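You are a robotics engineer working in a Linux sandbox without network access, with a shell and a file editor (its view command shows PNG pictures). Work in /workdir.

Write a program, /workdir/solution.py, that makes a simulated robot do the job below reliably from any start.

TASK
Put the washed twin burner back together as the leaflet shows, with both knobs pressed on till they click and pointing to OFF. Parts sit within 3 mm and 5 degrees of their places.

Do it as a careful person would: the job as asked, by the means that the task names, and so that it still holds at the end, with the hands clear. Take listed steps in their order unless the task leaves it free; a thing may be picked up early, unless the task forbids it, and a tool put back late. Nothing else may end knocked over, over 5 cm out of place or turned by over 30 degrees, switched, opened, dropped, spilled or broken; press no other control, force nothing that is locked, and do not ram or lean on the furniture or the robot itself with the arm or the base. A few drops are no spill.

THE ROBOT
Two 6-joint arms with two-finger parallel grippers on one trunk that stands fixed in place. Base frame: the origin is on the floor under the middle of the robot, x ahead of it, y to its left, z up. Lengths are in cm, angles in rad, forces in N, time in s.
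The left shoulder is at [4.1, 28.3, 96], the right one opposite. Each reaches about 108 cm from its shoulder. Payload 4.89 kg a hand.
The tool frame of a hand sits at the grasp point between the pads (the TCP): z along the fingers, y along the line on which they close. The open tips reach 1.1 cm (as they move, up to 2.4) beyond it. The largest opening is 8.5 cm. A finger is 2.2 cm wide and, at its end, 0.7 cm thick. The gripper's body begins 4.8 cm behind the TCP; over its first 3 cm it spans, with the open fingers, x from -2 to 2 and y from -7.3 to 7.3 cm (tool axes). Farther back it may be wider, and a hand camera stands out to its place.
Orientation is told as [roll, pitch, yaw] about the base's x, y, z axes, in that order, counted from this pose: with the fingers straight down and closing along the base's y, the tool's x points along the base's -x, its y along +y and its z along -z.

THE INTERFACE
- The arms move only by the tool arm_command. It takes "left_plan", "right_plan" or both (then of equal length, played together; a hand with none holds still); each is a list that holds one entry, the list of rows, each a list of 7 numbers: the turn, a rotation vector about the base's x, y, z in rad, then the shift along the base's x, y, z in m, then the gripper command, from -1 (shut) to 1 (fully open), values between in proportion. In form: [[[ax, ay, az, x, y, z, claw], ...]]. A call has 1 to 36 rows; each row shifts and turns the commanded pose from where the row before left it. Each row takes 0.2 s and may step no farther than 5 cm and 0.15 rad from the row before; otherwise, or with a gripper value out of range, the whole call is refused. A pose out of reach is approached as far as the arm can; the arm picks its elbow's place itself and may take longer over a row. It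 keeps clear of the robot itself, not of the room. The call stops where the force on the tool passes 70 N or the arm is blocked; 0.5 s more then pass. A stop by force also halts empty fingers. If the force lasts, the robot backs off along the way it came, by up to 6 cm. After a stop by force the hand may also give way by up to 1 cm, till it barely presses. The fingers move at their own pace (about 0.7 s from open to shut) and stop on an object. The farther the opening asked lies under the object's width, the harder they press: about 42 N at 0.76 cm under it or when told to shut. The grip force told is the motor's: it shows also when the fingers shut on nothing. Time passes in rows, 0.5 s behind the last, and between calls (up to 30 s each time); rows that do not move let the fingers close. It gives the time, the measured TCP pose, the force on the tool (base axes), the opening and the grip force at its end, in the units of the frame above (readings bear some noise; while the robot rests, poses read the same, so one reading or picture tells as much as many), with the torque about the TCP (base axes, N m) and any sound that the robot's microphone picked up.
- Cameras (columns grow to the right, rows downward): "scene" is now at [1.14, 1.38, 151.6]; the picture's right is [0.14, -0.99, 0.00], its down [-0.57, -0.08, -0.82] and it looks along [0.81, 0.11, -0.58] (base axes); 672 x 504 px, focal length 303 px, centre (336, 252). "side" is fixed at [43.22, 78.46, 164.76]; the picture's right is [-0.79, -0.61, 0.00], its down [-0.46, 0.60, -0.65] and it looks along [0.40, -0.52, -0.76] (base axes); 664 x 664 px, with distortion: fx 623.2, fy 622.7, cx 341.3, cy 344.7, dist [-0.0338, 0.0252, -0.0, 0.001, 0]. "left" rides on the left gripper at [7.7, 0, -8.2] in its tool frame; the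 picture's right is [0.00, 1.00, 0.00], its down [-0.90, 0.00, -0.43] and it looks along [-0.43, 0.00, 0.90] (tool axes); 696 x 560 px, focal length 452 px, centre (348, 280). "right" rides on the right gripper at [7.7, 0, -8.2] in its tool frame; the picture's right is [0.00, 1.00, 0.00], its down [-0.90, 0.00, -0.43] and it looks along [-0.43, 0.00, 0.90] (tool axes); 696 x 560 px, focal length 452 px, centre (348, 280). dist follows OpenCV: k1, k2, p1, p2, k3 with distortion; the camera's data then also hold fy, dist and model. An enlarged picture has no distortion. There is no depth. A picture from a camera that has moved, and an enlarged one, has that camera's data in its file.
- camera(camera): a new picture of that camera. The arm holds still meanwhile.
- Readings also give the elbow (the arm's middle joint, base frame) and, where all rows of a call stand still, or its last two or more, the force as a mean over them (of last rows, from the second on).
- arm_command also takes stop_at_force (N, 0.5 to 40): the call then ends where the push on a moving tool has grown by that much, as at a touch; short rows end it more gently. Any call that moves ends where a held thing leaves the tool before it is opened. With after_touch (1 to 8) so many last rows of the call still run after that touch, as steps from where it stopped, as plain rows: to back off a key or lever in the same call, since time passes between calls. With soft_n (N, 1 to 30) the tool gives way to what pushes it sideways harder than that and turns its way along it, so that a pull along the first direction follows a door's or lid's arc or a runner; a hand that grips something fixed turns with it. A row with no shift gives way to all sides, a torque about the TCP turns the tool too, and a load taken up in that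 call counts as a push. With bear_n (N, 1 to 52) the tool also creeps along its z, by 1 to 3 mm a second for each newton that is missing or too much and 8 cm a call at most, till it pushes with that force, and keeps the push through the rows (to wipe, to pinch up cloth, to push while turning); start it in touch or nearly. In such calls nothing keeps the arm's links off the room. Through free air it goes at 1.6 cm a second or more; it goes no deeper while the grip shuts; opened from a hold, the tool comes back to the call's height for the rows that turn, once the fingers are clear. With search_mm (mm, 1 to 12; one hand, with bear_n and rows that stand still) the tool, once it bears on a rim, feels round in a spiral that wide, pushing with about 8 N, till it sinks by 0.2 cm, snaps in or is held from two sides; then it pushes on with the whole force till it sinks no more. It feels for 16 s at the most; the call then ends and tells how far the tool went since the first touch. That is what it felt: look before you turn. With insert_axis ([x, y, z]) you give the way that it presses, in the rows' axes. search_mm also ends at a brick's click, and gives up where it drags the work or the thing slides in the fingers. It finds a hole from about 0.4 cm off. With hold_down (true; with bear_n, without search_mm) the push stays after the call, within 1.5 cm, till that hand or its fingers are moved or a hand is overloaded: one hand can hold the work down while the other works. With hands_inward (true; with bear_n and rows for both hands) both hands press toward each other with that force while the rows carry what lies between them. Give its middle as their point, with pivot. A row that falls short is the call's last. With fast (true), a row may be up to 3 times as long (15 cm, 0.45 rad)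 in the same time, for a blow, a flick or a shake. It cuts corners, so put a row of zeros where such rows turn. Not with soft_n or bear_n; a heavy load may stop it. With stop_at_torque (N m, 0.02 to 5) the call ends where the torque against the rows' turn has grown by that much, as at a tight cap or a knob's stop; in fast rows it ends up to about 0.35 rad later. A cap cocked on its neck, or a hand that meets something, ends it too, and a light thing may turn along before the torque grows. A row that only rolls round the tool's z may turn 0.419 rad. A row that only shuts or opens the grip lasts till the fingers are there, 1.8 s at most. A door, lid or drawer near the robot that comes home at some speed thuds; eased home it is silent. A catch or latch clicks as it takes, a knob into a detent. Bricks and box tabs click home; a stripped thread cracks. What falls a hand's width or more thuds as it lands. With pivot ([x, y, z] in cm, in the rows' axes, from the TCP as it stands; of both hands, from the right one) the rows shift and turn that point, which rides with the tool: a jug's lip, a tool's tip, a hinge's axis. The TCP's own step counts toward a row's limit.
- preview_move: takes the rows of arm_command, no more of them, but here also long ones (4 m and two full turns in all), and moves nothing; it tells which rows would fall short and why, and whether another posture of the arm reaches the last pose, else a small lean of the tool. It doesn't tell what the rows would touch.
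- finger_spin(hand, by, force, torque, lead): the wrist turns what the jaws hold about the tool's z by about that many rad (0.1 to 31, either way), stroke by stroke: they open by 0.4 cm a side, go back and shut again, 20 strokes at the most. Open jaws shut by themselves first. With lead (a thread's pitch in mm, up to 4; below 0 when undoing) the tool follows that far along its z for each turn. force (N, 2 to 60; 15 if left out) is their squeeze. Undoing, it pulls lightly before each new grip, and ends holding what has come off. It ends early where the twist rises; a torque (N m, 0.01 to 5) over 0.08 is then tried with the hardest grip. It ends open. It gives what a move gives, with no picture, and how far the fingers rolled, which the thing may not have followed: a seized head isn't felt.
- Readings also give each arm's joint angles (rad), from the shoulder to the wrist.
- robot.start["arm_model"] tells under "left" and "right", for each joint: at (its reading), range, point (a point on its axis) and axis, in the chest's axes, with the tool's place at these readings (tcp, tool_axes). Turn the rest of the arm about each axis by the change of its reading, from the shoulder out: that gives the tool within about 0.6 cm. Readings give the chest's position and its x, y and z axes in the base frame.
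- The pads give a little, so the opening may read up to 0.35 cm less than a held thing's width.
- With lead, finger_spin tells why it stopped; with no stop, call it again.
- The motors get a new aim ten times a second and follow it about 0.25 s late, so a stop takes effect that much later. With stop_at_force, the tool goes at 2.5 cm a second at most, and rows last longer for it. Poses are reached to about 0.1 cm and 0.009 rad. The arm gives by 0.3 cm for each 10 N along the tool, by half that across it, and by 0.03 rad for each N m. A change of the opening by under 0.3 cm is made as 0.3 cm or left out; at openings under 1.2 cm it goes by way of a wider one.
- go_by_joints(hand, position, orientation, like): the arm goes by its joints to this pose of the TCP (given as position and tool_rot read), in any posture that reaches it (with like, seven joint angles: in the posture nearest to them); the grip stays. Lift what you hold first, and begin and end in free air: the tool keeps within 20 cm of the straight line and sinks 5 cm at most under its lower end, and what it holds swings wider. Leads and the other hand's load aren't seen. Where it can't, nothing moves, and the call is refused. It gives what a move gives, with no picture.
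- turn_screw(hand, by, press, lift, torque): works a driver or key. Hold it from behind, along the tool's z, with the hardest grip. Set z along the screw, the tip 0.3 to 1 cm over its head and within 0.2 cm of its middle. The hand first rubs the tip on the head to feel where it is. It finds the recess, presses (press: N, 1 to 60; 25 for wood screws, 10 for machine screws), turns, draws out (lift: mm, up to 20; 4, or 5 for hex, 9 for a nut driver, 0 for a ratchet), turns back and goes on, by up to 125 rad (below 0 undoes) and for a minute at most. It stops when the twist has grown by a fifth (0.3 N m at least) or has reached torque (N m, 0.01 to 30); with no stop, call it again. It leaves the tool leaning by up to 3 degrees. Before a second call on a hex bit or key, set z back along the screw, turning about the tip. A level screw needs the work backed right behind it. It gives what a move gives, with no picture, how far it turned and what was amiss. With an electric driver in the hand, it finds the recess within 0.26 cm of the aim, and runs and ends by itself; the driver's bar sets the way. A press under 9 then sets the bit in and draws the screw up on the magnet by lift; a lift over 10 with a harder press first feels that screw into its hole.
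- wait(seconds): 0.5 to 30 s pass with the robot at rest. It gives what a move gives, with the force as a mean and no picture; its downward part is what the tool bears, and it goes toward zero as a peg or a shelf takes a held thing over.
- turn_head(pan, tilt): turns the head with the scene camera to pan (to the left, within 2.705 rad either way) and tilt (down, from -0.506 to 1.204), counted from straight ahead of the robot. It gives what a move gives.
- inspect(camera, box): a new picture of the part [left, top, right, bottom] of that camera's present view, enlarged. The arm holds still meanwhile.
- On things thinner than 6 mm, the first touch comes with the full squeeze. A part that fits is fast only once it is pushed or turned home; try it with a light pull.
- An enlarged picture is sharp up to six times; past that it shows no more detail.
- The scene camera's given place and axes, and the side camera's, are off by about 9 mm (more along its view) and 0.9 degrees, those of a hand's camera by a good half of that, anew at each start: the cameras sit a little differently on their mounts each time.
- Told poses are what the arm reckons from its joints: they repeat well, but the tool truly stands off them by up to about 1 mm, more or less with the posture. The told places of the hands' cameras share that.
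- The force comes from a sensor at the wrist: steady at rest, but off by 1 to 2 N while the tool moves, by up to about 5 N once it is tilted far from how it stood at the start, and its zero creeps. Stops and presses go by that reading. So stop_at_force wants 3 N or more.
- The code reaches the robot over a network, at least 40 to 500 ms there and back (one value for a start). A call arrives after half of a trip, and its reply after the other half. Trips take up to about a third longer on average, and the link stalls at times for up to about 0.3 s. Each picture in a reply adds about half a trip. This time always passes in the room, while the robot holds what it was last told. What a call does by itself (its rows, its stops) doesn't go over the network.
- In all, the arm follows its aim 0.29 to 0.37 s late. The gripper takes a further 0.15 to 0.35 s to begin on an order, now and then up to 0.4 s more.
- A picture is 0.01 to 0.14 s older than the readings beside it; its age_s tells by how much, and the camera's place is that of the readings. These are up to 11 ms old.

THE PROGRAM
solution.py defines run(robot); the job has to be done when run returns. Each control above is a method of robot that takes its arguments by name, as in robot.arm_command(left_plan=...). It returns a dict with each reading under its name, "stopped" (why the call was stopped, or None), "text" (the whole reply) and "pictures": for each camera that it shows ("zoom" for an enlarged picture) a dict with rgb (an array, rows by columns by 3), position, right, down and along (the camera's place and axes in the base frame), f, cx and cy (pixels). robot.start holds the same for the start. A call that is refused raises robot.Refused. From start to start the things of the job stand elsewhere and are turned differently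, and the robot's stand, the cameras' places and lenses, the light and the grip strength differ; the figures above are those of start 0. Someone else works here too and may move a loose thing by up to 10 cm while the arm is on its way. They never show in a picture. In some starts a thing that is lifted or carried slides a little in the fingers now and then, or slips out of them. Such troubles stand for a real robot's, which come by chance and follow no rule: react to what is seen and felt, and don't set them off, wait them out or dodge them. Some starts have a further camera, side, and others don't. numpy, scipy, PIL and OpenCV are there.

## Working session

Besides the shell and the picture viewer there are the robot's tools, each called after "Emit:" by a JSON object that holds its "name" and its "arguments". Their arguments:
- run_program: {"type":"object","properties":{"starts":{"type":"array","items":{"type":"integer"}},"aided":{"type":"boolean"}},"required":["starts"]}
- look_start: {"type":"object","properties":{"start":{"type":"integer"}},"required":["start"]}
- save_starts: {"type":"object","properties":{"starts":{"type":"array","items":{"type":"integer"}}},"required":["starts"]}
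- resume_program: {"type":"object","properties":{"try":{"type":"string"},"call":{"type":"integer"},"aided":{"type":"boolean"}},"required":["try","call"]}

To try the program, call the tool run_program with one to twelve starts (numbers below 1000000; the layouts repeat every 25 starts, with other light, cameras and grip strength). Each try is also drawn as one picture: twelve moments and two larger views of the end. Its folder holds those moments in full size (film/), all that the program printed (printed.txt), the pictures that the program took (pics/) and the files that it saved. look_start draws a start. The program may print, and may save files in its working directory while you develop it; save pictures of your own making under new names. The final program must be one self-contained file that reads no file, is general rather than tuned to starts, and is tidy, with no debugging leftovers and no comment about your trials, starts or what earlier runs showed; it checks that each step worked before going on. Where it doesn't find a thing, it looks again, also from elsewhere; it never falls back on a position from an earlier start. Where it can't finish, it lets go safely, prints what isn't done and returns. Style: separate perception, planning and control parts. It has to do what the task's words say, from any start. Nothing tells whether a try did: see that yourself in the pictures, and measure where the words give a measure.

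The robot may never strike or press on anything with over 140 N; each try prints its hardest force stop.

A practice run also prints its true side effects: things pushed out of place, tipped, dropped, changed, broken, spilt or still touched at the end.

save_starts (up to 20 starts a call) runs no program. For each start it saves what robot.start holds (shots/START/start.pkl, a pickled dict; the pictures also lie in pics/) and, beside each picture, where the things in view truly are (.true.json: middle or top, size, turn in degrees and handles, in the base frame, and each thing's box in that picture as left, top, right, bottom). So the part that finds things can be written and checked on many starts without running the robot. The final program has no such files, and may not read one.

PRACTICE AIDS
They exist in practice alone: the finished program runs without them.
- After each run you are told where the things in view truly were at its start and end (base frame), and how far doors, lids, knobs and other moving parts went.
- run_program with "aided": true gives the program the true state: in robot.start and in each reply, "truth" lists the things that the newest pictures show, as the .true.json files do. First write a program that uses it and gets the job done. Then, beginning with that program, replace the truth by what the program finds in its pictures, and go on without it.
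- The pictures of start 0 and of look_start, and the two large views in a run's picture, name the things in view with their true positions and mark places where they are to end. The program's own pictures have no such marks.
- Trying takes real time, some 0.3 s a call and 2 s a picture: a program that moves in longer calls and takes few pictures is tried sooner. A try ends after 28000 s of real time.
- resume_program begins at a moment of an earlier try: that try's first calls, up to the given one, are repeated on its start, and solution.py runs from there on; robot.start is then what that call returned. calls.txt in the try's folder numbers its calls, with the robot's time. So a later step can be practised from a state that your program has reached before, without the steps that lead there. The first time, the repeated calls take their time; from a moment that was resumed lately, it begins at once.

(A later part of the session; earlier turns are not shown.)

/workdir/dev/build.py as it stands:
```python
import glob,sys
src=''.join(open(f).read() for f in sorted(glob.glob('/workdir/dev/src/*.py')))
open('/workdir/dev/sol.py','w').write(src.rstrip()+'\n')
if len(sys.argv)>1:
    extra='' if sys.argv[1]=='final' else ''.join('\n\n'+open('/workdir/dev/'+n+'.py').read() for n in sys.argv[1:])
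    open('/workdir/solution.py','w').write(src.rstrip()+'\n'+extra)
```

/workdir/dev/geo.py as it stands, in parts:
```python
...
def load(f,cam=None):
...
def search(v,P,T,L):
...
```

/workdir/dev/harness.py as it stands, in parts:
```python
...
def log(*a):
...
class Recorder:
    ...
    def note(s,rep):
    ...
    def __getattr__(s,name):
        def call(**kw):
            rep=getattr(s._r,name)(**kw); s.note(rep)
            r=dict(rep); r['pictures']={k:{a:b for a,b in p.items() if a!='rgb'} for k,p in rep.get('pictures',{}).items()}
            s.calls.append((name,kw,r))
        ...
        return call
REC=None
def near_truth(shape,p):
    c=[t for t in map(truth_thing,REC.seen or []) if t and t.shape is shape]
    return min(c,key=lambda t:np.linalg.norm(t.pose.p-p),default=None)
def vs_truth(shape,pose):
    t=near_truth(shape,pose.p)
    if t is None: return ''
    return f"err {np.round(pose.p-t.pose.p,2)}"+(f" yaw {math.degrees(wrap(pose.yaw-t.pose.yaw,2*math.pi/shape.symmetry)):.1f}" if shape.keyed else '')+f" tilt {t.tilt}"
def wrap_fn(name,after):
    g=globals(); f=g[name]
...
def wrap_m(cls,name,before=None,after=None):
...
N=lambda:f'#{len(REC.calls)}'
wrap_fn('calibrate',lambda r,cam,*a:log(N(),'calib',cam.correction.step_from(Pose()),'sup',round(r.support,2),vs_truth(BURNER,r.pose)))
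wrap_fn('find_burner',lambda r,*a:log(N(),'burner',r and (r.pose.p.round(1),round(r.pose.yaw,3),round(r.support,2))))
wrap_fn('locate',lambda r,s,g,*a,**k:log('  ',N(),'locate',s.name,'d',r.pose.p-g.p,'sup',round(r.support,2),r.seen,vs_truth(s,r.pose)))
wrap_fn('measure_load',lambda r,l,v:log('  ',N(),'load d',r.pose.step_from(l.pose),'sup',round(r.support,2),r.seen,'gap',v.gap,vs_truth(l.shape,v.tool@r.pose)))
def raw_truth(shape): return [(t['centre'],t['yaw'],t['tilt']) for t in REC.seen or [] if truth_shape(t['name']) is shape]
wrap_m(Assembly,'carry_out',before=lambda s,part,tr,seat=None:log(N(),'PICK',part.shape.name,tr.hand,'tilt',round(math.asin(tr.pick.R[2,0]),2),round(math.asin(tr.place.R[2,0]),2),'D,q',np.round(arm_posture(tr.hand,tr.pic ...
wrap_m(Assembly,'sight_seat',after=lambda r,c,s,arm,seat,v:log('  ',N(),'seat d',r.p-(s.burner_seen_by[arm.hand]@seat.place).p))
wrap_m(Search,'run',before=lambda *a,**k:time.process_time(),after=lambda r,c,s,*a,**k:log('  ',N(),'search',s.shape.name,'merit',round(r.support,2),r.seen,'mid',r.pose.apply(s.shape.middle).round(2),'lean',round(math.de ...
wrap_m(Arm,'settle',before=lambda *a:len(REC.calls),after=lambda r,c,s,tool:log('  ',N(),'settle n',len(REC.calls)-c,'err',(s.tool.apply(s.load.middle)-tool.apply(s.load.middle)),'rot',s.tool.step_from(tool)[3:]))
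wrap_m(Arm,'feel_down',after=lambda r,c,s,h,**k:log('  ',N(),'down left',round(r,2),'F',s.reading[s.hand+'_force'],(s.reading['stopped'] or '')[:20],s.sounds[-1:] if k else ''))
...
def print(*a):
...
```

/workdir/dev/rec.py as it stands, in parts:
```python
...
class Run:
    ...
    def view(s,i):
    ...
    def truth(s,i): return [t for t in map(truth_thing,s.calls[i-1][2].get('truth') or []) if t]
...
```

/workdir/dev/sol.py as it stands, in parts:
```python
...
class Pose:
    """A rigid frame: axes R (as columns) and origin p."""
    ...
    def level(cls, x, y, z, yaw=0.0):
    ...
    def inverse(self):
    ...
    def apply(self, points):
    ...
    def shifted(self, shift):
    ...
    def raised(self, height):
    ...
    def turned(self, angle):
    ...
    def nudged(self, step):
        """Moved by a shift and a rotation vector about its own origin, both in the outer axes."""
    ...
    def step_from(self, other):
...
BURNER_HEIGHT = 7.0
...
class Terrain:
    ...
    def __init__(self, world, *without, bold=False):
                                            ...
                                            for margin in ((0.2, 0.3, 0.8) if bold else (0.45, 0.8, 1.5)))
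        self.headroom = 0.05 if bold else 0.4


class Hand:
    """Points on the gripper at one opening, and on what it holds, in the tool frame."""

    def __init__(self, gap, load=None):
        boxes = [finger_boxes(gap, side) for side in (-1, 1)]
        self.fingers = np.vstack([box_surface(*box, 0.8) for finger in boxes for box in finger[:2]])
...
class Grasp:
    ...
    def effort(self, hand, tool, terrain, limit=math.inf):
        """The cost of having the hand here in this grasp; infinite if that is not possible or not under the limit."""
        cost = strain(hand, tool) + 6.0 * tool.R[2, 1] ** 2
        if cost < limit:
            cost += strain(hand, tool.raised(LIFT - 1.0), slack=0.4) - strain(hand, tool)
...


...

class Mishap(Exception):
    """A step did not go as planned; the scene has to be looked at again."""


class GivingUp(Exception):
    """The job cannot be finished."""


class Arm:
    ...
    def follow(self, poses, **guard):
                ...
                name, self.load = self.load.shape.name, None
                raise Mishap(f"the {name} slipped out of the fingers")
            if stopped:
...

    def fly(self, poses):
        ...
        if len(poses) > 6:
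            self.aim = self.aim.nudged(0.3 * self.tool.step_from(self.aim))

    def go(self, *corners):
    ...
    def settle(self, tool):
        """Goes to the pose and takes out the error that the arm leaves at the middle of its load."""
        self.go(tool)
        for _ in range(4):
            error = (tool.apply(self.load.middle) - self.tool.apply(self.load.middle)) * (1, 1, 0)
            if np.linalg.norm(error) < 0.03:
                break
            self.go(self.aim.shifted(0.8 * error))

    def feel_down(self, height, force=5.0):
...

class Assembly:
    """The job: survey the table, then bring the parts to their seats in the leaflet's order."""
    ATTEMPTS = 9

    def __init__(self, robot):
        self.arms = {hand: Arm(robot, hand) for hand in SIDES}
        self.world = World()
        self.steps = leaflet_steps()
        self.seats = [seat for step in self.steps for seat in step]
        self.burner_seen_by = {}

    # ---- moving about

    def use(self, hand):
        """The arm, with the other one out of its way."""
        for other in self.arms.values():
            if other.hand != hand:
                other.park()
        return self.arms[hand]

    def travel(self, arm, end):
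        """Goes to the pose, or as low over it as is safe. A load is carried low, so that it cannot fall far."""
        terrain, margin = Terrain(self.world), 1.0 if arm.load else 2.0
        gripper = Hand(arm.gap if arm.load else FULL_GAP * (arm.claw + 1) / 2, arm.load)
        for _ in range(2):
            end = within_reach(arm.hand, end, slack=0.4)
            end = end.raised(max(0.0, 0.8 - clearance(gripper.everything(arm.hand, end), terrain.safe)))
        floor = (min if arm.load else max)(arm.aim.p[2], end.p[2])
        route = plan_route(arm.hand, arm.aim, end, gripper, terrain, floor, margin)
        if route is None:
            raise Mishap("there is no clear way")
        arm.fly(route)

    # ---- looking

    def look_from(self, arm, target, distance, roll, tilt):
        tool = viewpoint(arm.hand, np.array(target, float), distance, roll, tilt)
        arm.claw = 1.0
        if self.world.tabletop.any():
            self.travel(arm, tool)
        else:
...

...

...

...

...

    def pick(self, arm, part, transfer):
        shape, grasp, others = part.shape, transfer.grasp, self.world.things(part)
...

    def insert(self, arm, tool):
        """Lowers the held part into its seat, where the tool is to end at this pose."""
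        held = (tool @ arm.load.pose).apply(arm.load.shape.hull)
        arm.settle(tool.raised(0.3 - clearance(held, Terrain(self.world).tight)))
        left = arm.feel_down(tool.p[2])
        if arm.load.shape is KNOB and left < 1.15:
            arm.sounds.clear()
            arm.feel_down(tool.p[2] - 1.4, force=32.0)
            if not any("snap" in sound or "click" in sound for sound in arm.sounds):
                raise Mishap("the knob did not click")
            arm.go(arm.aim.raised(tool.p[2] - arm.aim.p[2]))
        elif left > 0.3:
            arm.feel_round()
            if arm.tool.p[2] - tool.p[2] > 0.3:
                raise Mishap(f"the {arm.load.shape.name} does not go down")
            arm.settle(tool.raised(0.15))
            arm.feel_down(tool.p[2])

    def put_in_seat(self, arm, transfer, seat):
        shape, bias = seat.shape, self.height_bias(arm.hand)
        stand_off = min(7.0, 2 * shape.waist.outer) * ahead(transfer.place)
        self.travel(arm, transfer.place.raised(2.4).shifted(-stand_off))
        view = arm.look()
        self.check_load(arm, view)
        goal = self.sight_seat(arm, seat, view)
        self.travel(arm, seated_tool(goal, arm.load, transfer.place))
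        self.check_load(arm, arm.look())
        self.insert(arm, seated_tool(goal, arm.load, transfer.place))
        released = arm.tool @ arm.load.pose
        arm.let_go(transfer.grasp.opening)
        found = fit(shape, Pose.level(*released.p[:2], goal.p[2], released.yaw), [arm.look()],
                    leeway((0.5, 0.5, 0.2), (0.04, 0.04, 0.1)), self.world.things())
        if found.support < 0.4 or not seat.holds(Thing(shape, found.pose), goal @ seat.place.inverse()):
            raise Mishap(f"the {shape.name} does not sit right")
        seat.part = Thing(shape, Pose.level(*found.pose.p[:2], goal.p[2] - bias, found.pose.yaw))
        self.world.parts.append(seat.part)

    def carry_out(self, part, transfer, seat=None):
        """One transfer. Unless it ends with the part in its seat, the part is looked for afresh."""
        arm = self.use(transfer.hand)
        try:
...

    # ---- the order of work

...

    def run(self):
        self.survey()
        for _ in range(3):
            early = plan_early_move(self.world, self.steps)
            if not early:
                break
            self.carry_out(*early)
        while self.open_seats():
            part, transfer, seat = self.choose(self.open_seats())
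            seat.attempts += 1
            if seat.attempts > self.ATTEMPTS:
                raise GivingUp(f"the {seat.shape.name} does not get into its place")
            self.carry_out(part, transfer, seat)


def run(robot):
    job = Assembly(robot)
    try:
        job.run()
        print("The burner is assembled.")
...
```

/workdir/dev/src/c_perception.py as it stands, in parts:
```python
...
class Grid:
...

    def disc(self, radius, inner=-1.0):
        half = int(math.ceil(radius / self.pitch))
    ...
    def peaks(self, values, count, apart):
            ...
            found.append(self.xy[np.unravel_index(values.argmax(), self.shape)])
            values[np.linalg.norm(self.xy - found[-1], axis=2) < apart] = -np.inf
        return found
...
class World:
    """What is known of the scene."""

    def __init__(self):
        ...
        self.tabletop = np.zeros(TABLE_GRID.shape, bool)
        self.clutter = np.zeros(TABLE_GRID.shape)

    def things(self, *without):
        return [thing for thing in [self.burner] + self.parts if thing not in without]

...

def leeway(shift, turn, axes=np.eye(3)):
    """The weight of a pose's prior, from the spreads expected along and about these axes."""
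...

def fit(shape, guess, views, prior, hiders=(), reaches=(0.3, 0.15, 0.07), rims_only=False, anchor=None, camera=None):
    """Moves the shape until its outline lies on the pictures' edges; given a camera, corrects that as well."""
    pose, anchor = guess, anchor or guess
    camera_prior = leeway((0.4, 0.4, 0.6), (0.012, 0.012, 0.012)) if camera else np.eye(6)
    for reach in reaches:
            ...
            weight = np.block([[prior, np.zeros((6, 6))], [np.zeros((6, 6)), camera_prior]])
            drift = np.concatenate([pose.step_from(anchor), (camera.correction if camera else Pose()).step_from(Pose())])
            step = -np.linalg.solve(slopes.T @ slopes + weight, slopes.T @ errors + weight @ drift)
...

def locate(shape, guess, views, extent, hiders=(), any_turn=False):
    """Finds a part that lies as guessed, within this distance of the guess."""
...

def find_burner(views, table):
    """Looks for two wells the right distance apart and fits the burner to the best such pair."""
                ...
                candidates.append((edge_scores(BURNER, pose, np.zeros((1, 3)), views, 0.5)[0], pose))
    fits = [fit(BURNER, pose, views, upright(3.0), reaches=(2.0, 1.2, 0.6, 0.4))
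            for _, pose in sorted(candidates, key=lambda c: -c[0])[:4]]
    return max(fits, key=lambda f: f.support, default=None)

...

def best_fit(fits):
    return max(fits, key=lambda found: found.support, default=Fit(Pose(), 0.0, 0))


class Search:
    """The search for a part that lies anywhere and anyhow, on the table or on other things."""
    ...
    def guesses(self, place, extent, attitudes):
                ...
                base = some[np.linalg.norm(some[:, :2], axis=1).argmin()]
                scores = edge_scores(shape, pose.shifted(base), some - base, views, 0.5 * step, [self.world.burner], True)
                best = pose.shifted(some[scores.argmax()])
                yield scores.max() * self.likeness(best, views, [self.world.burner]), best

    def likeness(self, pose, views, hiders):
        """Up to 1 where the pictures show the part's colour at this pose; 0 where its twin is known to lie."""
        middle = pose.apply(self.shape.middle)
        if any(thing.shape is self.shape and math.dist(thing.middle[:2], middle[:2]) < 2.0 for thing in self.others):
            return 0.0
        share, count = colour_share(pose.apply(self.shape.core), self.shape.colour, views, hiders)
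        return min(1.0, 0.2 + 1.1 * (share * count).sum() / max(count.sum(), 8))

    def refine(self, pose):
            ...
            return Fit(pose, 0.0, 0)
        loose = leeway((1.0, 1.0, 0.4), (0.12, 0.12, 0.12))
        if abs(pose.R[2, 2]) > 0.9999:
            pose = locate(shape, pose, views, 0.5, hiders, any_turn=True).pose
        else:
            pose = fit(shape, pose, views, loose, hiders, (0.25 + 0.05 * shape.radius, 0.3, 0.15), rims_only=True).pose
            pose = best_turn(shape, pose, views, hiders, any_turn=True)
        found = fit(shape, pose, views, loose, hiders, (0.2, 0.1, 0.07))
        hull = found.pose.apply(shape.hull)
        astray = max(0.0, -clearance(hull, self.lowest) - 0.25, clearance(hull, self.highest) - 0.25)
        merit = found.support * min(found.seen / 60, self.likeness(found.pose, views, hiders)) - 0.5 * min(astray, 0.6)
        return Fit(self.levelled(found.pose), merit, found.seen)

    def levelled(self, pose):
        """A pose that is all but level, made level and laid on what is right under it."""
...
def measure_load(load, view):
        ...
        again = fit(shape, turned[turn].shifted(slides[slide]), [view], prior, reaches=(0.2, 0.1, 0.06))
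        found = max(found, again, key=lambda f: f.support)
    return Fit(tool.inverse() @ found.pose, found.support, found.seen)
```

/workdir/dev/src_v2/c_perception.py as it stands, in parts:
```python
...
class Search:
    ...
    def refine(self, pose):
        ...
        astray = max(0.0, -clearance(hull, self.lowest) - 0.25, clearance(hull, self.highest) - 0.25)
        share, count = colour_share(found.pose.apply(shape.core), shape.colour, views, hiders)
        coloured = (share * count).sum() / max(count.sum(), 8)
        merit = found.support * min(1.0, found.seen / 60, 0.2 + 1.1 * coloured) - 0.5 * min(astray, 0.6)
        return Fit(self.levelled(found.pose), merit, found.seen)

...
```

```bash
cd /workdir/dev; python3 - <<'E'
p='src/c_perception.py'; s=open(p).read()
a=s.index('def locate('); b=s.index('def find_burner')
s=s[:a]+'''def rough_scores(shape, pose, shifts, views, blur, hiders=()):
    """How well the rims and the colour of a part agree with the pictures at each shift of the pose."""
    share, count = colour_share(pose.apply(shape.core) + shifts[:, None], shape.colour, views, [])
    coloured = (share * count).sum(1) / np.maximum(count.sum(1), 8)
    return (0.15 + edge_scores(shape, pose, shifts, views, blur, hiders, rims_only=True)) * (0.2 + 0.8 * coloured ** 2)


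def locate(shape, guess, views, extent, hiders=(), any_turn=False):
    """Finds a part that lies as guessed, within this distance of the guess."""
    prior = upright() if abs(guess.R[2, 2]) > 0.9999 else leeway((1.0, 1.0, 0.15), (0.05, 0.05, 0.1))
    shifts = level_shifts(extent, 0.12)
    pose = guess.shifted(shifts[rough_scores(shape, guess, shifts, views, 0.08, hiders).argmax()])
    return fit(shape, best_turn(shape, pose, views, hiders, any_turn), views, prior, hiders, reaches=(0.2, 0.1, 0.07))


'''+s[b:]
s=s.replace('''                scores = edge_scores(shape, pose.shifted(base), some - base, views, 0.5 * step, [self.world.burner], True)
                best = pose.shifted(some[scores.argmax()])
                yield scores.max() * self.likeness(best, views, [self.world.burner]), best

    def likeness(self, pose, views, hiders):
        """Up to 1 where the pictures show the part's colour at this pose; 0 where its twin is known to lie."""
        middle = pose.apply(self.shape.middle)
        if any(thing.shape is self.shape and math.dist(thing.middle[:2], middle[:2]) < 2.0 for thing in self.others):
            return 0.0
        share, count = colour_share(pose.apply(self.shape.core), self.shape.colour, views, hiders)
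        return min(1.0, 0.2 + 1.1 * (share * count).sum() / max(count.sum(), 8))
''','''                scores = rough_scores(shape, pose.shifted(base), some - base, views, 0.5 * step, [self.world.burner])
                if not self.taken(pose.shifted(some[scores.argmax()])):
                    yield scores.max(), pose.shifted(some[scores.argmax()])

    def taken(self, pose):
        """Whether the part's twin is known to lie here."""
        middle = pose.apply(self.shape.middle)
        return any(thing.shape is self.shape and math.dist(thing.middle[:2], middle[:2]) < 2.0 for thing in self.others)
''')
s=s.replace('''        merit = found.support * min(found.seen / 60, self.likeness(found.pose, views, hiders)) - 0.5 * min(astray, 0.6)
        return Fit(self.levelled(found.pose), merit, found.seen)''','''        share, count = colour_share(found.pose.apply(shape.core), shape.colour, views, hiders)
        coloured = (share * count).sum() / max(count.sum(), 8)
        merit = found.support * min(1.0, found.seen / 60, 0.2 + 1.1 * coloured) - 0.5 * min(astray, 0.6)
        return Fit(self.levelled(found.pose), 0.0 if self.taken(found.pose) else merit, found.seen)''')
open(p,'w').write(s)
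E
python3 build.py; cat > t16.py <<'E'
# locate on pick views and guide views, from perturbed guesses
from t8 import *
import re
rng=np.random.default_rng(0)
for name in sys.argv[1:]:
    r=Run(name); w,V,T=world_of(r); out=[]
    for l in open(r.d+'/log.txt'):
        m=re.search(r'#(\d+) locate (.*?) d .*sup ([\d.]+)',l); g=re.search(r'#(\d+) seat d',l); k=re.search(r'PICK (.*?) (left|right)',l)
        if k: cur=k[1]
        if m and float(m[3])>0.4:
            i=int(m[1]); v=r.view(i); th=r.truth(i); c=[t for t in th if t.shape.name==m[2]]; hid=[]; ext=1.0
        elif g and any(x in cur for x in ('ring','cap','stand')):
            i=int(g[1]); v=r.view(i); th=r.truth(i); nm={'ring':cur[:6]+'burner head','cap':cur[:6]+'flame ring','stand':'drip pan'}[cur.split()[-1]]
            c=[t for t in th if t.shape.name==nm and t.pose.p[2]>78]; ext=0.4
        else: continue
        if not c: continue
        t=min(c,key=lambda t:np.linalg.norm(t.pose.p-v.tool.p))
        if t.tilt>3: continue
        hid=[x for x in th if x is not t]
        res=[locate(t.shape,t.pose.shifted(np.append(rng.uniform(-.7,.7,2)*ext,0)).turned(rng.uniform(-.1,.1)),[v],1.5 if ext==1 else 0.6,hid) for _ in range(3)]
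        P=np.array([f.pose.p for f in res]); sp=np.ptp(P,axis=0).max(); e=np.linalg.norm((P-t.pose.p)[:,:2],axis=1).max()
        if sp>0.05 or e>0.33 or min(f.support for f in res)<0.45 and ext<1: out.append('#%d %s%s spread %.2f err %.2f sup %.2f'%(i,'' if ext==1 else 'GUIDE ',t.shape.name,sp,e,min(f.support for f in res)))
    print(name,*out,sep='\n   ',flush=True)
E
(python3 t16.py 010_start5 010_start9  > /tmp/a.txt 2>&1 &  (python3 t16.py 010_start20 010_start18 010_start3) > /tmp/b.txt 2>&1; wait); cat /tmp/a.txt /tmp/b.txt
```

```text
010_start5
   #52 drip pan spread 0.10 err 0.26 sup 0.58
   #55 drip pan spread 0.06 err 0.16 sup 0.41
   #152 large burner cap spread 0.07 err 0.06 sup 0.91
010_start9
   #40 drip pan spread 0.08 err 0.10 sup 0.50
   #60 drip pan spread 0.29 err 0.35 sup 0.51
   #87 drip pan spread 0.08 err 0.11 sup 0.64
010_start20
010_start18
010_start3
```

```bash
cd /workdir/dev; python3 - <<'E'
p='src/c_perception.py'; s=open(p).read()
s=s.replace('''        self.clutter = np.zeros(TABLE_GRID.shape)

    def things''','''        self.clutter = np.zeros(TABLE_GRID.shape)
        self.failures = []

    def things''')
s=s.replace('''    """What is known of the scene."""''','''    """What is known of the scene, and the tool poses at which a step has failed."""''')
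s=s.replace('''def leeway(shift''','''def best_fit(fits):
    return max(fits, key=lambda found: found.support, default=Fit(Pose(), 0.0, 0))


def leeway(shift''')
s=s.replace('''def best_fit(fits):
    return max(fits, key=lambda found: found.support, default=Fit(Pose(), 0.0, 0))


class Search:''','''class Search:''')
s=s.replace('''    fits = [fit(BURNER, pose, views, upright(3.0), reaches=(2.0, 1.2, 0.6, 0.4))
            for _, pose in sorted(candidates, key=lambda c: -c[0])[:4]]
    return max(fits, key=lambda f: f.support, default=None)''','''    return best_fit(fit(BURNER, pose, views, upright(3.0), reaches=(2.0, 1.2, 0.6, 0.4))
                    for _, pose in sorted(candidates, key=lambda c: -c[0])[:4])''')
s=s.replace('''        found = max(found, again, key=lambda f: f.support)''','''        found = best_fit([found, again])''')
s=s.replace('''def find_burner(views''','''def examine(shape, guess, views, hiders):
    """A free fit from close by, whose support is lessened where the part's colour is missing."""
    found = fit(shape, guess, views, LOOSE, hiders, (0.2, 0.1, 0.07))
    share, count = colour_share(found.pose.apply(shape.core), shape.colour, views, hiders)
    coloured = (share * count).sum() / max(count.sum(), 8)
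    return Fit(found.pose, found.support * min(1.0, found.seen / 60, 0.2 + 1.1 * coloured), found.seen)


def in_sight(part, views, hiders):
    """Whether enough of the part shows to tell if it is there."""
    return np.mean([view.shows(part.pose.apply(part.shape.core), hiders) for view in views]) > 0.55


def find_burner(views''')
s=s.replace('''def fit(shape, guess, views, prior''','''LOOSE = leeway((1.0, 1.0, 0.4), (0.12, 0.12, 0.12))


def fit(shape, guess, views, prior''')
a=s.index("        loose = leeway((1.0, 1.0, 0.4)"); b=s.index("    def levelled")
s=s[:a]+'''        if abs(pose.R[2, 2]) > 0.9999:
            pose = locate(shape, pose, views, 0.5, hiders, any_turn=True).pose
        else:
            pose = fit(shape, pose, views, LOOSE, hiders, (0.25 + 0.05 * shape.radius, 0.3, 0.15), rims_only=True).pose
            pose = best_turn(shape, pose, views, hiders, any_turn=True)
        found = examine(shape, pose, views, hiders)
        hull = found.pose.apply(shape.hull)
        astray = max(0.0, -clearance(hull, self.lowest) - 0.25, clearance(hull, self.highest) - 0.25)
        merit = 0.0 if self.taken(found.pose) else found.support - 0.5 * min(astray, 0.6)
        return Fit(self.levelled(found.pose), merit, found.seen)

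'''+s[b:]
s=s.replace('''rims_only=False, anchor=None, camera=None):''','''rims_only=False, camera=None):''')
s=s.replace('''    pose, anchor = guess, anchor or guess
''','''    pose = guess
''').replace('pose.step_from(anchor)','pose.step_from(guess)')
open(p,'w').write(s)

p='src/d_planning.py'; s=open(p).read()
s=s.replace('''        self.headroom = 0.05 if bold else 0.4
''','''        self.headroom = 0.05 if bold else 0.4
        self.failures = world.failures

    def misgiving(self, tool):
        """A cost for tool poses like those at which a step has failed."""
        return sum(1.5 for failed in self.failures
                   if math.dist(failed.p, tool.p) < 2.5 and np.linalg.norm(failed.R - tool.R) < 0.4)
''')
s=s.replace('''        cost = strain(hand, tool) + 6.0 * tool.R[2, 1] ** 2
''','''        cost = strain(hand, tool) + 6.0 * tool.R[2, 1] ** 2 + terrain.misgiving(tool)
''')
open(p,'w').write(s)

p='src/e_control.py'; s=open(p).read()
s=s.replace('''class GivingUp(Exception):''','''class Slip(Mishap):
    """The held part has left the fingers."""


class GivingUp(Exception):''')
s=s.replace('''raise Mishap(f"the {name} slipped out''','''raise Slip(f"the {name} slipped out''')
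s=s.replace('''            self.aim = self.aim.nudged(0.3 * self.tool.step_from(self.aim))
''','''            drift = self.tool.step_from(self.aim)
            self.aim = self.aim.nudged(drift * (0.3 if np.linalg.norm(drift[:3]) < 0.18 else 0.8))
''')
s=s.replace('''        """Goes to the pose and takes out the error that the arm leaves at the middle of its load."""
        self.go(tool)
        for _ in range(4):
            error = (tool.apply(self.load.middle) - self.tool.apply(self.load.middle)) * (1, 1, 0)
            if np.linalg.norm(error) < 0.03:
                break
            self.go(self.aim.shifted(0.8 * error))
''','''        """Goes to the pose and takes out the error at the middle of the load; by hops, as the arm ignores tiny steps."""
        self.go(tool)
        for _ in range(4):
            error = (tool.apply(self.load.middle) - self.tool.apply(self.load.middle)) * (1, 1, 0)
            if np.linalg.norm(error) < 0.035:
                break
            self.go(self.aim.raised(0.5), self.aim.shifted(0.7 * error))
''')
a=s.index('class Assembly:')
s=s[:a]+'''class Assembly:
    """The job: survey the table, then bring the parts to their seats in the leaflet's order."""
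    ATTEMPTS, SEARCHES = 9, 45

    def __init__(self, robot):
        self.arms = {hand: Arm(robot, hand) for hand in SIDES}
        self.world = World()
        self.steps = leaflet_steps()
        self.seats = [seat for step in self.steps for seat in step]
        self.burner_seen_by = {}
        self.lost, self.searches = [], 0

    # ---- moving about

    def use(self, hand):
        """The arm, with the other one out of its way."""
        for other in self.arms.values():
            if other.hand != hand:
                other.park()
        return self.arms[hand]

    def arm_near(self, place):
        """The arm on that side; near the middle, the one that is at work already."""
        return self.use(max(SIDES, key=lambda hand: SIDES[hand] * place[1] - 16.0 * self.arms[hand].parked))

    def travel(self, arm, end):
        """Goes to the pose, or as low over it as is safe.

        A load is carried low, so that it cannot fall far; a wide one higher, as it may droop in the fingers.
        """
        terrain, margin = Terrain(self.world), 2.0 if not arm.load else 1.2 if arm.load.shape.small else 2.5
        gripper = Hand(arm.gap if arm.load else FULL_GAP * (arm.claw + 1) / 2, arm.load)
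        for _ in range(2):
            end = within_reach(arm.hand, end, slack=0.4)
            end = end.raised(max(0.0, margin - 0.4 - clearance(gripper.everything(arm.hand, end), terrain.safe)))
        floor = (min if arm.load else max)(arm.aim.p[2], end.p[2])
        route = plan_route(arm.hand, arm.aim, end, gripper, terrain, floor, margin)
        if route is None:
            raise Mishap("there is no clear way")
        arm.fly(route)

    # ---- looking

    def look_from(self, arm, target, stations):
        """The views from those of the stations that the arm gets to: (shift of the target, distance, roll, tilt)."""
        views = []
        for shift, distance, roll, tilt in stations:
            side = SIDES[arm.hand]
            tool = viewpoint(arm.hand, target + np.multiply(shift, (1, side, 1)), distance, roll * side, tilt)
            arm.claw = 1.0
            with contextlib.suppress(Mishap):
                if self.world.tabletop.any():
                    self.travel(arm, tool)
                else:
                    arm.go(tool)
                views.append(arm.look())
        return views

    def look_round(self, arm, place, distance):
        """Views of a place from three sides."""
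        target = np.append(place[:2], self.world.heights()[TABLE_GRID.cells(place)] + 1.0)
        way = math.copysign(1.0, arm_posture(arm.hand, arm.tool)[1]) * SIDES[arm.hand]
        return self.look_from(arm, target, [((0, 0, 0), distance, way * roll, tilt) for roll, tilt in ROUND_STATIONS])

    def look_everywhere(self):
        return [view for hand in SIDES for view in self.look_from(self.use(hand), self.world.burner.pose.p, WIDE_STATIONS)]

    def discover_burner(self):
        for station, hand in itertools.product(FIRST_STATIONS, SIDES):
            views = self.look_from(self.use(hand), np.array([85.0, 8.0, self.world.table]), [station])
            found = find_burner(views, self.world.table)
            if found.support > 0.65:
                return Thing(BURNER, found.pose)
        raise GivingUp("the burner cannot be found")

    def survey(self):
        """Finds the burner, calibrates both cameras on it, and finds the parts and what else is on the table."""
        world, views = self.world, []
        world.burner = self.discover_burner()
        for hand in SIDES:
            arm, centre = self.use(hand), world.burner.pose.p
            own = self.look_from(arm, centre, BURNER_STATIONS)
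            found = calibrate(arm.camera, own, world.burner.pose)
            if found.support < 0.6:
                own += self.look_from(arm, centre + (-3.0, 0.0, 4.0), BURNER_STATIONS)
                found = calibrate(arm.camera, own, world.burner.pose)
            world.burner.pose = self.burner_seen_by[hand] = found.pose
            world.table = np.mean([pose.p[2] for pose in self.burner_seen_by.values()]) - BURNER_HEIGHT
            learn_colours(arm.camera, own, world)
            views += own + self.look_from(arm, centre, SIDE_STATIONS)
        if self.find_parts(views):
            self.lost = [(shape, world.burner.pose.p) for shape in self.find_parts(views + self.look_everywhere())]

    def find_parts(self, views):
        """Maps the table and the parts on it. Returns the shapes that it did not find."""
        world, missing = self.world, []
        world.parts = []
        map_table(world, views)
        for seat in self.seats:
            found = Search(seat.shape, views, world).upright_on_table()
            if found.support > Search.CONVINCING:
                world.parts.append(Thing(seat.shape, found.pose))
            else:
                missing.append(seat.shape)
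        map_table(world, views)
        return missing

    def lose(self, part, near):
        """Forgets where a part is, and notes where to look for it first."""
        self.world.parts = [other for other in self.world.parts if other is not part]
        for seat in self.seats:
            if seat.part is part:
                seat.part = None
        self.lost.append((part.shape, near))

    def seek(self, shape, near):
        """Looks for a part whose place is not known: round the last known one first, then everywhere."""
        world, arm = self.world, self.arm_near(near)
        views = latest = self.look_round(arm, near, 30.0)
        self.follow_burner(arm, latest)
        found = Search(shape, views, world).anyhow(TABLE_GRID.within(near, 15.0), [near])
        if found.support < Search.PLAUSIBLE:
            self.review(arm, latest)
            views = views + self.look_everywhere()
            found = Search(shape, views, world).anyhow(world.tabletop, [near])
        if found.support < Search.CERTAIN and found.seen:
            near, arm = found.pose.p, self.arm_near(found.pose.p)
            latest = self.look_round(arm, near, 21.0)
            found = Search(shape, views + latest, world).anyhow(TABLE_GRID.within(near, 10.0), [near])
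        if found.support < Search.PLAUSIBLE:
            return False
        part = Thing(shape, found.pose)
        self.review(arm, latest, part)
        world.parts.append(part)
        for seat in self.seats:
            if not seat.part and seat.holds(part, self.burner_seen_by[arm.hand]):
                seat.part = part
        return True

    def find_lost(self):
        missed = []
        while self.lost:
            shape, near = self.lost.pop(0)
            self.searches += 1
            if self.searches > self.SEARCHES or missed.count(shape) == 2:
                raise GivingUp(f"the {shape.name} cannot be found")
            if not self.seek(shape, near):
                missed.append(shape)
                self.lost.append((shape, near))

    def follow_burner(self, arm, views):
        """Notes where the burner is, with the parts in their seats, should it have been pushed."""
        world, known = self.world, self.burner_seen_by[arm.hand]
        found = fit(BURNER, known, views, upright(), world.parts) if views else Fit(known, 1.0, 0)
        if found.seen > 250 and found.support < 0.45:
            found = fit(BURNER, find_burner(views, world.table).pose, views, upright(3.0))
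        if found.seen > 250 and found.support > 0.45 and np.linalg.norm(found.pose.p - known.p) > 0.25:
            move = Pose.level(*found.pose.p[:2], known.p[2], found.pose.yaw) @ known.inverse()
            self.burner_seen_by = {hand: move @ pose for hand, pose in self.burner_seen_by.items()}
            for thing in [world.burner] + [seat.part for seat in self.seats if seat.part]:
                thing.pose = move @ thing.pose

    def review(self, arm, views, *newly_found):
        """Checks the known parts that show in these views; those that are not where they were count as lost."""
        for part in self.world.parts[::-1] if views else []:
            others = self.world.things(part) + list(newly_found)
            if in_sight(part, views, others):
                guess = locate(part.shape, part.pose.raised(self.height_bias(arm.hand)), views, 0.5, others).pose
                found = examine(part.shape, guess, views, others)
                seats = [seat for seat in self.seats if seat.part is part]
                if found.support < Search.PLAUSIBLE or not all(
                        seat.holds(Thing(part.shape, found.pose), self.burner_seen_by[arm.hand]) for seat in seats):
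                    print(f"Looking again: the {part.shape.name} is not as it was.")
                    self.lose(part, part.middle)

    def inspect(self):
        """A last look at both halves of the burner."""
        for x, _ in WELLS.values():
            place = self.world.burner.pose.apply((0.8 * x, -1.0, 0.0))
            arm = self.arm_near(place)
            views = self.look_round(arm, place, 30.0)
            self.follow_burner(arm, views)
            self.review(arm, views)

    def height_bias(self, hand):
        """How much higher this arm takes things to be than the two arms do on average."""
        return self.burner_seen_by[hand].p[2] - BURNER_HEIGHT - self.world.table

    def check_load(self, arm, view):
        found = measure_load(arm.load, view)
        if found.support < 0.3:
            raise Mishap(f"the {arm.load.shape.name} is not in the hand as it should be")
        arm.load.pose = found.pose

    def sight_seat(self, arm, seat, view):
        """The burner's pose and the pose in which the held part enters its seat, from the picture that shows the part."""
        burner, held = self.burner_seen_by[arm.hand], Thing(seat.shape, view.tool @ arm.load.pose)
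        if seat.guide:
            guide = seat.guide.part
            guess = Pose.level(*(burner @ seat.guide.place).p, guide.pose.yaw)
            found = locate(guide.shape, guess, [view], 0.5, self.world.things(guide) + [held])
            entry = Pose.level(*found.pose.p[:2], (burner @ seat.place).p[2], (burner @ seat.place).yaw)
        else:
            guide = self.world.burner
            found = fit(BURNER, burner, [view], leeway((0.3, 0.3, 0.03), (0.001, 0.001, 0.002)), self.world.parts + [held])
            burner, entry = found.pose, found.pose @ seat.place
        if found.support < 0.3:
            self.inspection_due = True
            raise Mishap(f"the {guide.shape.name} is not where it was")
        return burner, entry

    # ---- handling parts

'''+s[s.index('    def pick(self'):s.index('    def insert(self')]+'''    def insert(self, arm, tool):
        """Lowers the held part into its seat, where the tool is to end at this pose."""
        held = (tool @ arm.load.pose).apply(arm.load.shape.hull)
        arm.settle(tool.raised(0.3 - clearance(held, Terrain(self.world).tight)))
        arm.sounds.clear()
        enough = 1.15 if arm.load.shape is KNOB else 0.3
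        if arm.feel_down(tool.p[2]) > enough:
            arm.feel_round()
            if arm.tool.p[2] - tool.p[2] > enough:
                raise Mishap(f"the {arm.load.shape.name} does not go down")
        if arm.load.shape is KNOB:
            arm.feel_down(tool.p[2] - 1.4, force=32.0)
            arm.go(arm.aim.raised(tool.p[2] - arm.aim.p[2]))
            if not any("snap" in sound or "click" in sound for sound in arm.sounds):
                raise Mishap("the knob did not click")

    def centre(self, arm, place):
        """Slides the part, which is down in its seat, to the middle of the play that it has there."""
        error = (place.p - arm.tool.apply(arm.load.pose.p)) * (1, 1, 0)
        if np.linalg.norm(error) > 0.1:
            arm.follow([arm.aim.shifted(error)] * 2, stop_at_force=5.0)

    def put_in_seat(self, arm, transfer, seat):
        shape = seat.shape
        stand_off = min(7.0, 2 * shape.waist.outer) * ahead(transfer.place)
        self.travel(arm, transfer.place.raised(2.4).shifted(-stand_off))
        view = arm.look()
        self.check_load(arm, view)
        burner, entry = self.sight_seat(arm, seat, view)
        self.travel(arm, seated_tool(entry, arm.load, transfer.place))
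        self.check_load(arm, arm.look())
        self.insert(arm, seated_tool(entry, arm.load, transfer.place))
        if shape is not KNOB:
            self.centre(arm, burner @ seat.place)
        released = arm.tool @ arm.load.pose
        arm.let_go(transfer.grasp.opening)
        found = fit(shape, Pose.level(*released.p[:2], entry.p[2], released.yaw), [arm.look()],
                    leeway((0.5, 0.5, 0.2), (0.04, 0.04, 0.1)), self.world.things())
        if found.support < 0.4 or not seat.holds(Thing(shape, found.pose), burner):
            raise Mishap(f"the {shape.name} does not sit right")
        seat.part = Thing(shape, Pose.level(*found.pose.p[:2], entry.p[2] - self.height_bias(arm.hand), found.pose.yaw))
        self.world.parts.append(seat.part)

    def carry_out(self, part, transfer, seat=None):
        """One transfer. Unless it ends with the part in its seat, the part is looked for afresh."""
        arm, at_work = self.use(transfer.hand), transfer.pick
        try:
            self.pick(arm, part, transfer)
            at_work = transfer.place
            if transfer.direct:
                self.put_in_seat(arm, transfer, seat)
                return
            self.set_down(arm, transfer.place, transfer.grasp.opening)
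        except Mishap as mishap:
            print(f"Looking again: {mishap}.")
            if not isinstance(mishap, Slip):
                self.world.failures.append(at_work)
            self.clear_hand(arm, transfer)
        self.lose(part, arm.let_go_at if part not in self.world.parts else part.middle)
        self.find_lost()

    def clear_hand(self, arm, transfer):
        """Puts back what the hand still holds, and draws the open fingers out."""
        if arm.load:
            with contextlib.suppress(Mishap):
                self.set_down(arm, transfer.pick, transfer.grasp.opening)
                return
        with contextlib.suppress(Mishap):
            arm.let_go(transfer.grasp.opening)

'''+s[s.index('    # ---- the order of work'):]
s=s.replace("self.lose(part, arm.let_go_at if part not in self.world.parts else part.middle)\n        self.find_lost()",
"""self.lose(part, part.middle if part in self.world.parts else (arm.tool @ transfer.grasp.tool.inverse()).p)
        self.find_lost()""")
s=s.replace("self.lost, self.searches = [], 0","self.lost, self.searches, self.inspection_due = [], 0, False")
s=s.replace('''        """A last look at both halves of the burner."""
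''','''        """Checks the burner and what sits on it, half by half."""
        self.inspection_due = False
''')
s=s.replace('''            self.review(arm, views)

    def height_bias''','''            self.review(arm, views)
        self.find_lost()

    def height_bias''')
a=s.index('    def run(self):'); b=s.index('def run(robot)')
s=s[:a]+'''    def run(self):
        self.survey()
        self.find_lost()
        for _ in range(3):
            early = plan_early_move(self.world, self.steps)
            if not early:
                break
            self.carry_out(*early)
        while self.open_seats():
            part, transfer, seat = self.choose(self.open_seats())
            seat.attempts += 1
            if seat.attempts > self.ATTEMPTS:
                raise GivingUp(f"the {seat.shape.name} does not get into its place")
            self.carry_out(part, transfer, seat)
            if self.inspection_due or not self.open_seats():
                self.inspect()


'''+s[b:]
s=s.replace('''class Mishap(Exception):''','''# Stations of the left hand's camera, mirrored for the right one: shift of the target, distance, wrist roll, tool tilt.
FIRST_STATIONS = [((0, 8, 0), 50, 0.0, 0.1), ((10, 0, 0), 50, 0.0, 0.1), ((-5, 20, 0), 50, 0.0, 0.3)]
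BURNER_STATIONS = [((-5, 5, -7), 50, 0.0, 0.1), ((-8, 4, 0), 36, -1.4, 0.3), ((0, 0, 0), 38, -2.7, 0.5),
                   ((-3, 8, 0), 21, -2.5, 0.6), ((-8, 4, 0), 30, 1.2, 0.2), ((2, 8, 0), 32, 2.7, 0.45)]
SIDE_STATIONS = [((8, 42, -7), 44, 2.6, 0.45), ((-18, 40, -7), 42, 0.0, 0.4)]
WIDE_STATIONS = [((-20, 10, -7), 42, 0.5, 0.35), ((-15, 45, -7), 42, 2.0, 0.4), ((15, 48, -7), 42, 2.6, 0.6),
                 ((20, 22, -7), 42, 2.6, 0.45), ((18, 5, -7), 42, 1.0, 0.55), ((-2, 28, -7), 42, 1.0, 0.3)]
ROUND_STATIONS = [(2.7, 0.7), (2.3, 0.2), (0.7, 0.25)]


class Mishap(Exception):''',1).replace("=\n\n\n# Stations","=\n\n# Stations")
open(p,'w').write(s)
p='src/c_perception.py'; s=open(p).read()
s=s.replace('''    def disc(self, radius''','''    def within(self, place, distance):
        return np.linalg.norm(self.xy - place[:2], axis=2) < distance

    def disc(self, radius''')
s=s.replace("values[np.linalg.norm(self.xy - found[-1], axis=2) < apart] = -np.inf","values[self.within(found[-1], apart)] = -np.inf")
open(p,'w').write(s)

p='harness.py'; s=open(p).read()
s=s.replace("'seat d',r.p-","'seat d',r[1].p-")
a=s.index("wrap_m(Search,'run'"); b=s.index("wrap_m(Arm,'settle'")
s=s[:a]+'''for _n in ('anyhow','upright_on_table'):
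  wrap_m(Search,_n,before=lambda *a,**k:time.process_time(),after=lambda r,c,s,*a,**k:log('  ',N(),'search',s.shape.name,'merit',round(r.support,2),r.seen,'mid',r.pose.apply(s.shape.middle).round(2),'lean',round(math.degrees(r.pose.lean)),'cpu',round(time.process_time()-c),raw_truth(s.shape) if a else vs_truth(s.shape,r.pose)))
_rev=[0]
wrap_m(Assembly,'review',before=lambda *a:_rev.__setitem__(0,1),after=lambda *a:_rev.__setitem__(0,0))
wrap_fn('examine',lambda r,s,*a:_rev[0] and log('  ',N(),'review',s.name,'merit',round(r.support,2),r.seen,vs_truth(s,r.pose)))
wrap_m(Assembly,'centre',before=lambda s,arm,p:arm.tool.p,after=lambda r,c,s,arm,p:np.linalg.norm(arm.tool.p-c)>0 and log('  ',N(),'centre',arm.tool.p-c,arm.reading[arm.hand+'_force'],(arm.reading['stopped'] or '')[:20]))
wrap_m(Assembly,'follow_burner',before=lambda s,*a:s.world.burner.pose,after=lambda r,c,s,*a:c is not s.world.burner.pose and log(N(),'SAY burner moved',s.world.burner.pose.step_from(c)))
'''+s[b:]
s=s.replace("wrap_fn('locate',lambda r,s,g,*a,**k:log(","wrap_fn('locate',lambda r,s,g,*a,**k:not k and not _rev[0] and log(")
s=s.replace("log(N(),'burner',r and (","log(N(),'burner',(")
s=s.replace('''            rep=getattr(s._r,name)(**kw); s.note(rep)
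''','''            dropped=name=='arm_command' and inject(kw)
            rep=getattr(s._r,name)(**kw); s.note(rep)
            if dropped: rep=dict(rep); rep['stopped']='INJECTED: left the tool'
''')
s=s.replace("REC=None\n",'''REC=None
JOB=None
def inject(kw): return False
_init=Assembly.__init__
def _keep(s,robot):
    global JOB
    JOB=s; _init(s,robot)
Assembly.__init__=_keep
''')
open(p,'w').write(s)
open('drops.py','w').write('''# ---- practice drops: the fingers open at a random moment of a carry, to exercise the recovery
RATE=0.012
_rng=None; _count={}
def inject(kw):
    global _rng
    if _rng is None: _rng=np.random.default_rng(int(np.asarray(REC.start['pictures']['left']['rgb']).sum()))
    for h,arm in JOB.arms.items():
        if h+'_plan' in kw and arm.load and 'stop_at_force' not in kw and 'bear_n' not in kw:
            rows=kw[h+'_plan'][0]; z=arm.aim.p[2]+np.cumsum([r[5] for r in rows])*100
            if _count.get(arm.load.shape,0)>=2 or len(rows)<5: return False
            for k in range(len(rows)):
                if _rng.random()<RATE*(3 if z[k]>JOB.world.table+6 else 0.3):
                    rows=[list(r) for r in rows[:k+2]]+[[0.0]*7]*2
                    rows=[r if i<k else r[:6]+[float(min(1,2*(arm.gap+1.2)/FULL_GAP-1))] for i,r in enumerate(rows)]
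                    kw[h+'_plan']=[rows[-36:] if len(rows)<=36 else rows[:36]]; _count[arm.load.shape]=_count.get(arm.load.shape,0)+1
                    return True
    return False
''')
E
python3 build.py truthlib harness; python3 -c "import sys; sys.path.insert(0,'/workdir'); import solution"; python3 -m pyflakes sol.py 2>&1 | head; sed -n '/def run(robot)/,$p' src/e_control.py
```

```text
python3.13: No module named pyflakes
def run(robot):
    job = Assembly(robot)
    try:
        job.run()
        print("The burner is assembled.")
    except (GivingUp, Mishap) as reason:
        print(f"Stopped: {reason}. Not in place: {', '.join(seat.shape.name for seat in job.seats if not seat.part)}.")
    for arm in job.arms.values():
        with contextlib.suppress(Mishap):
            arm.park()
```

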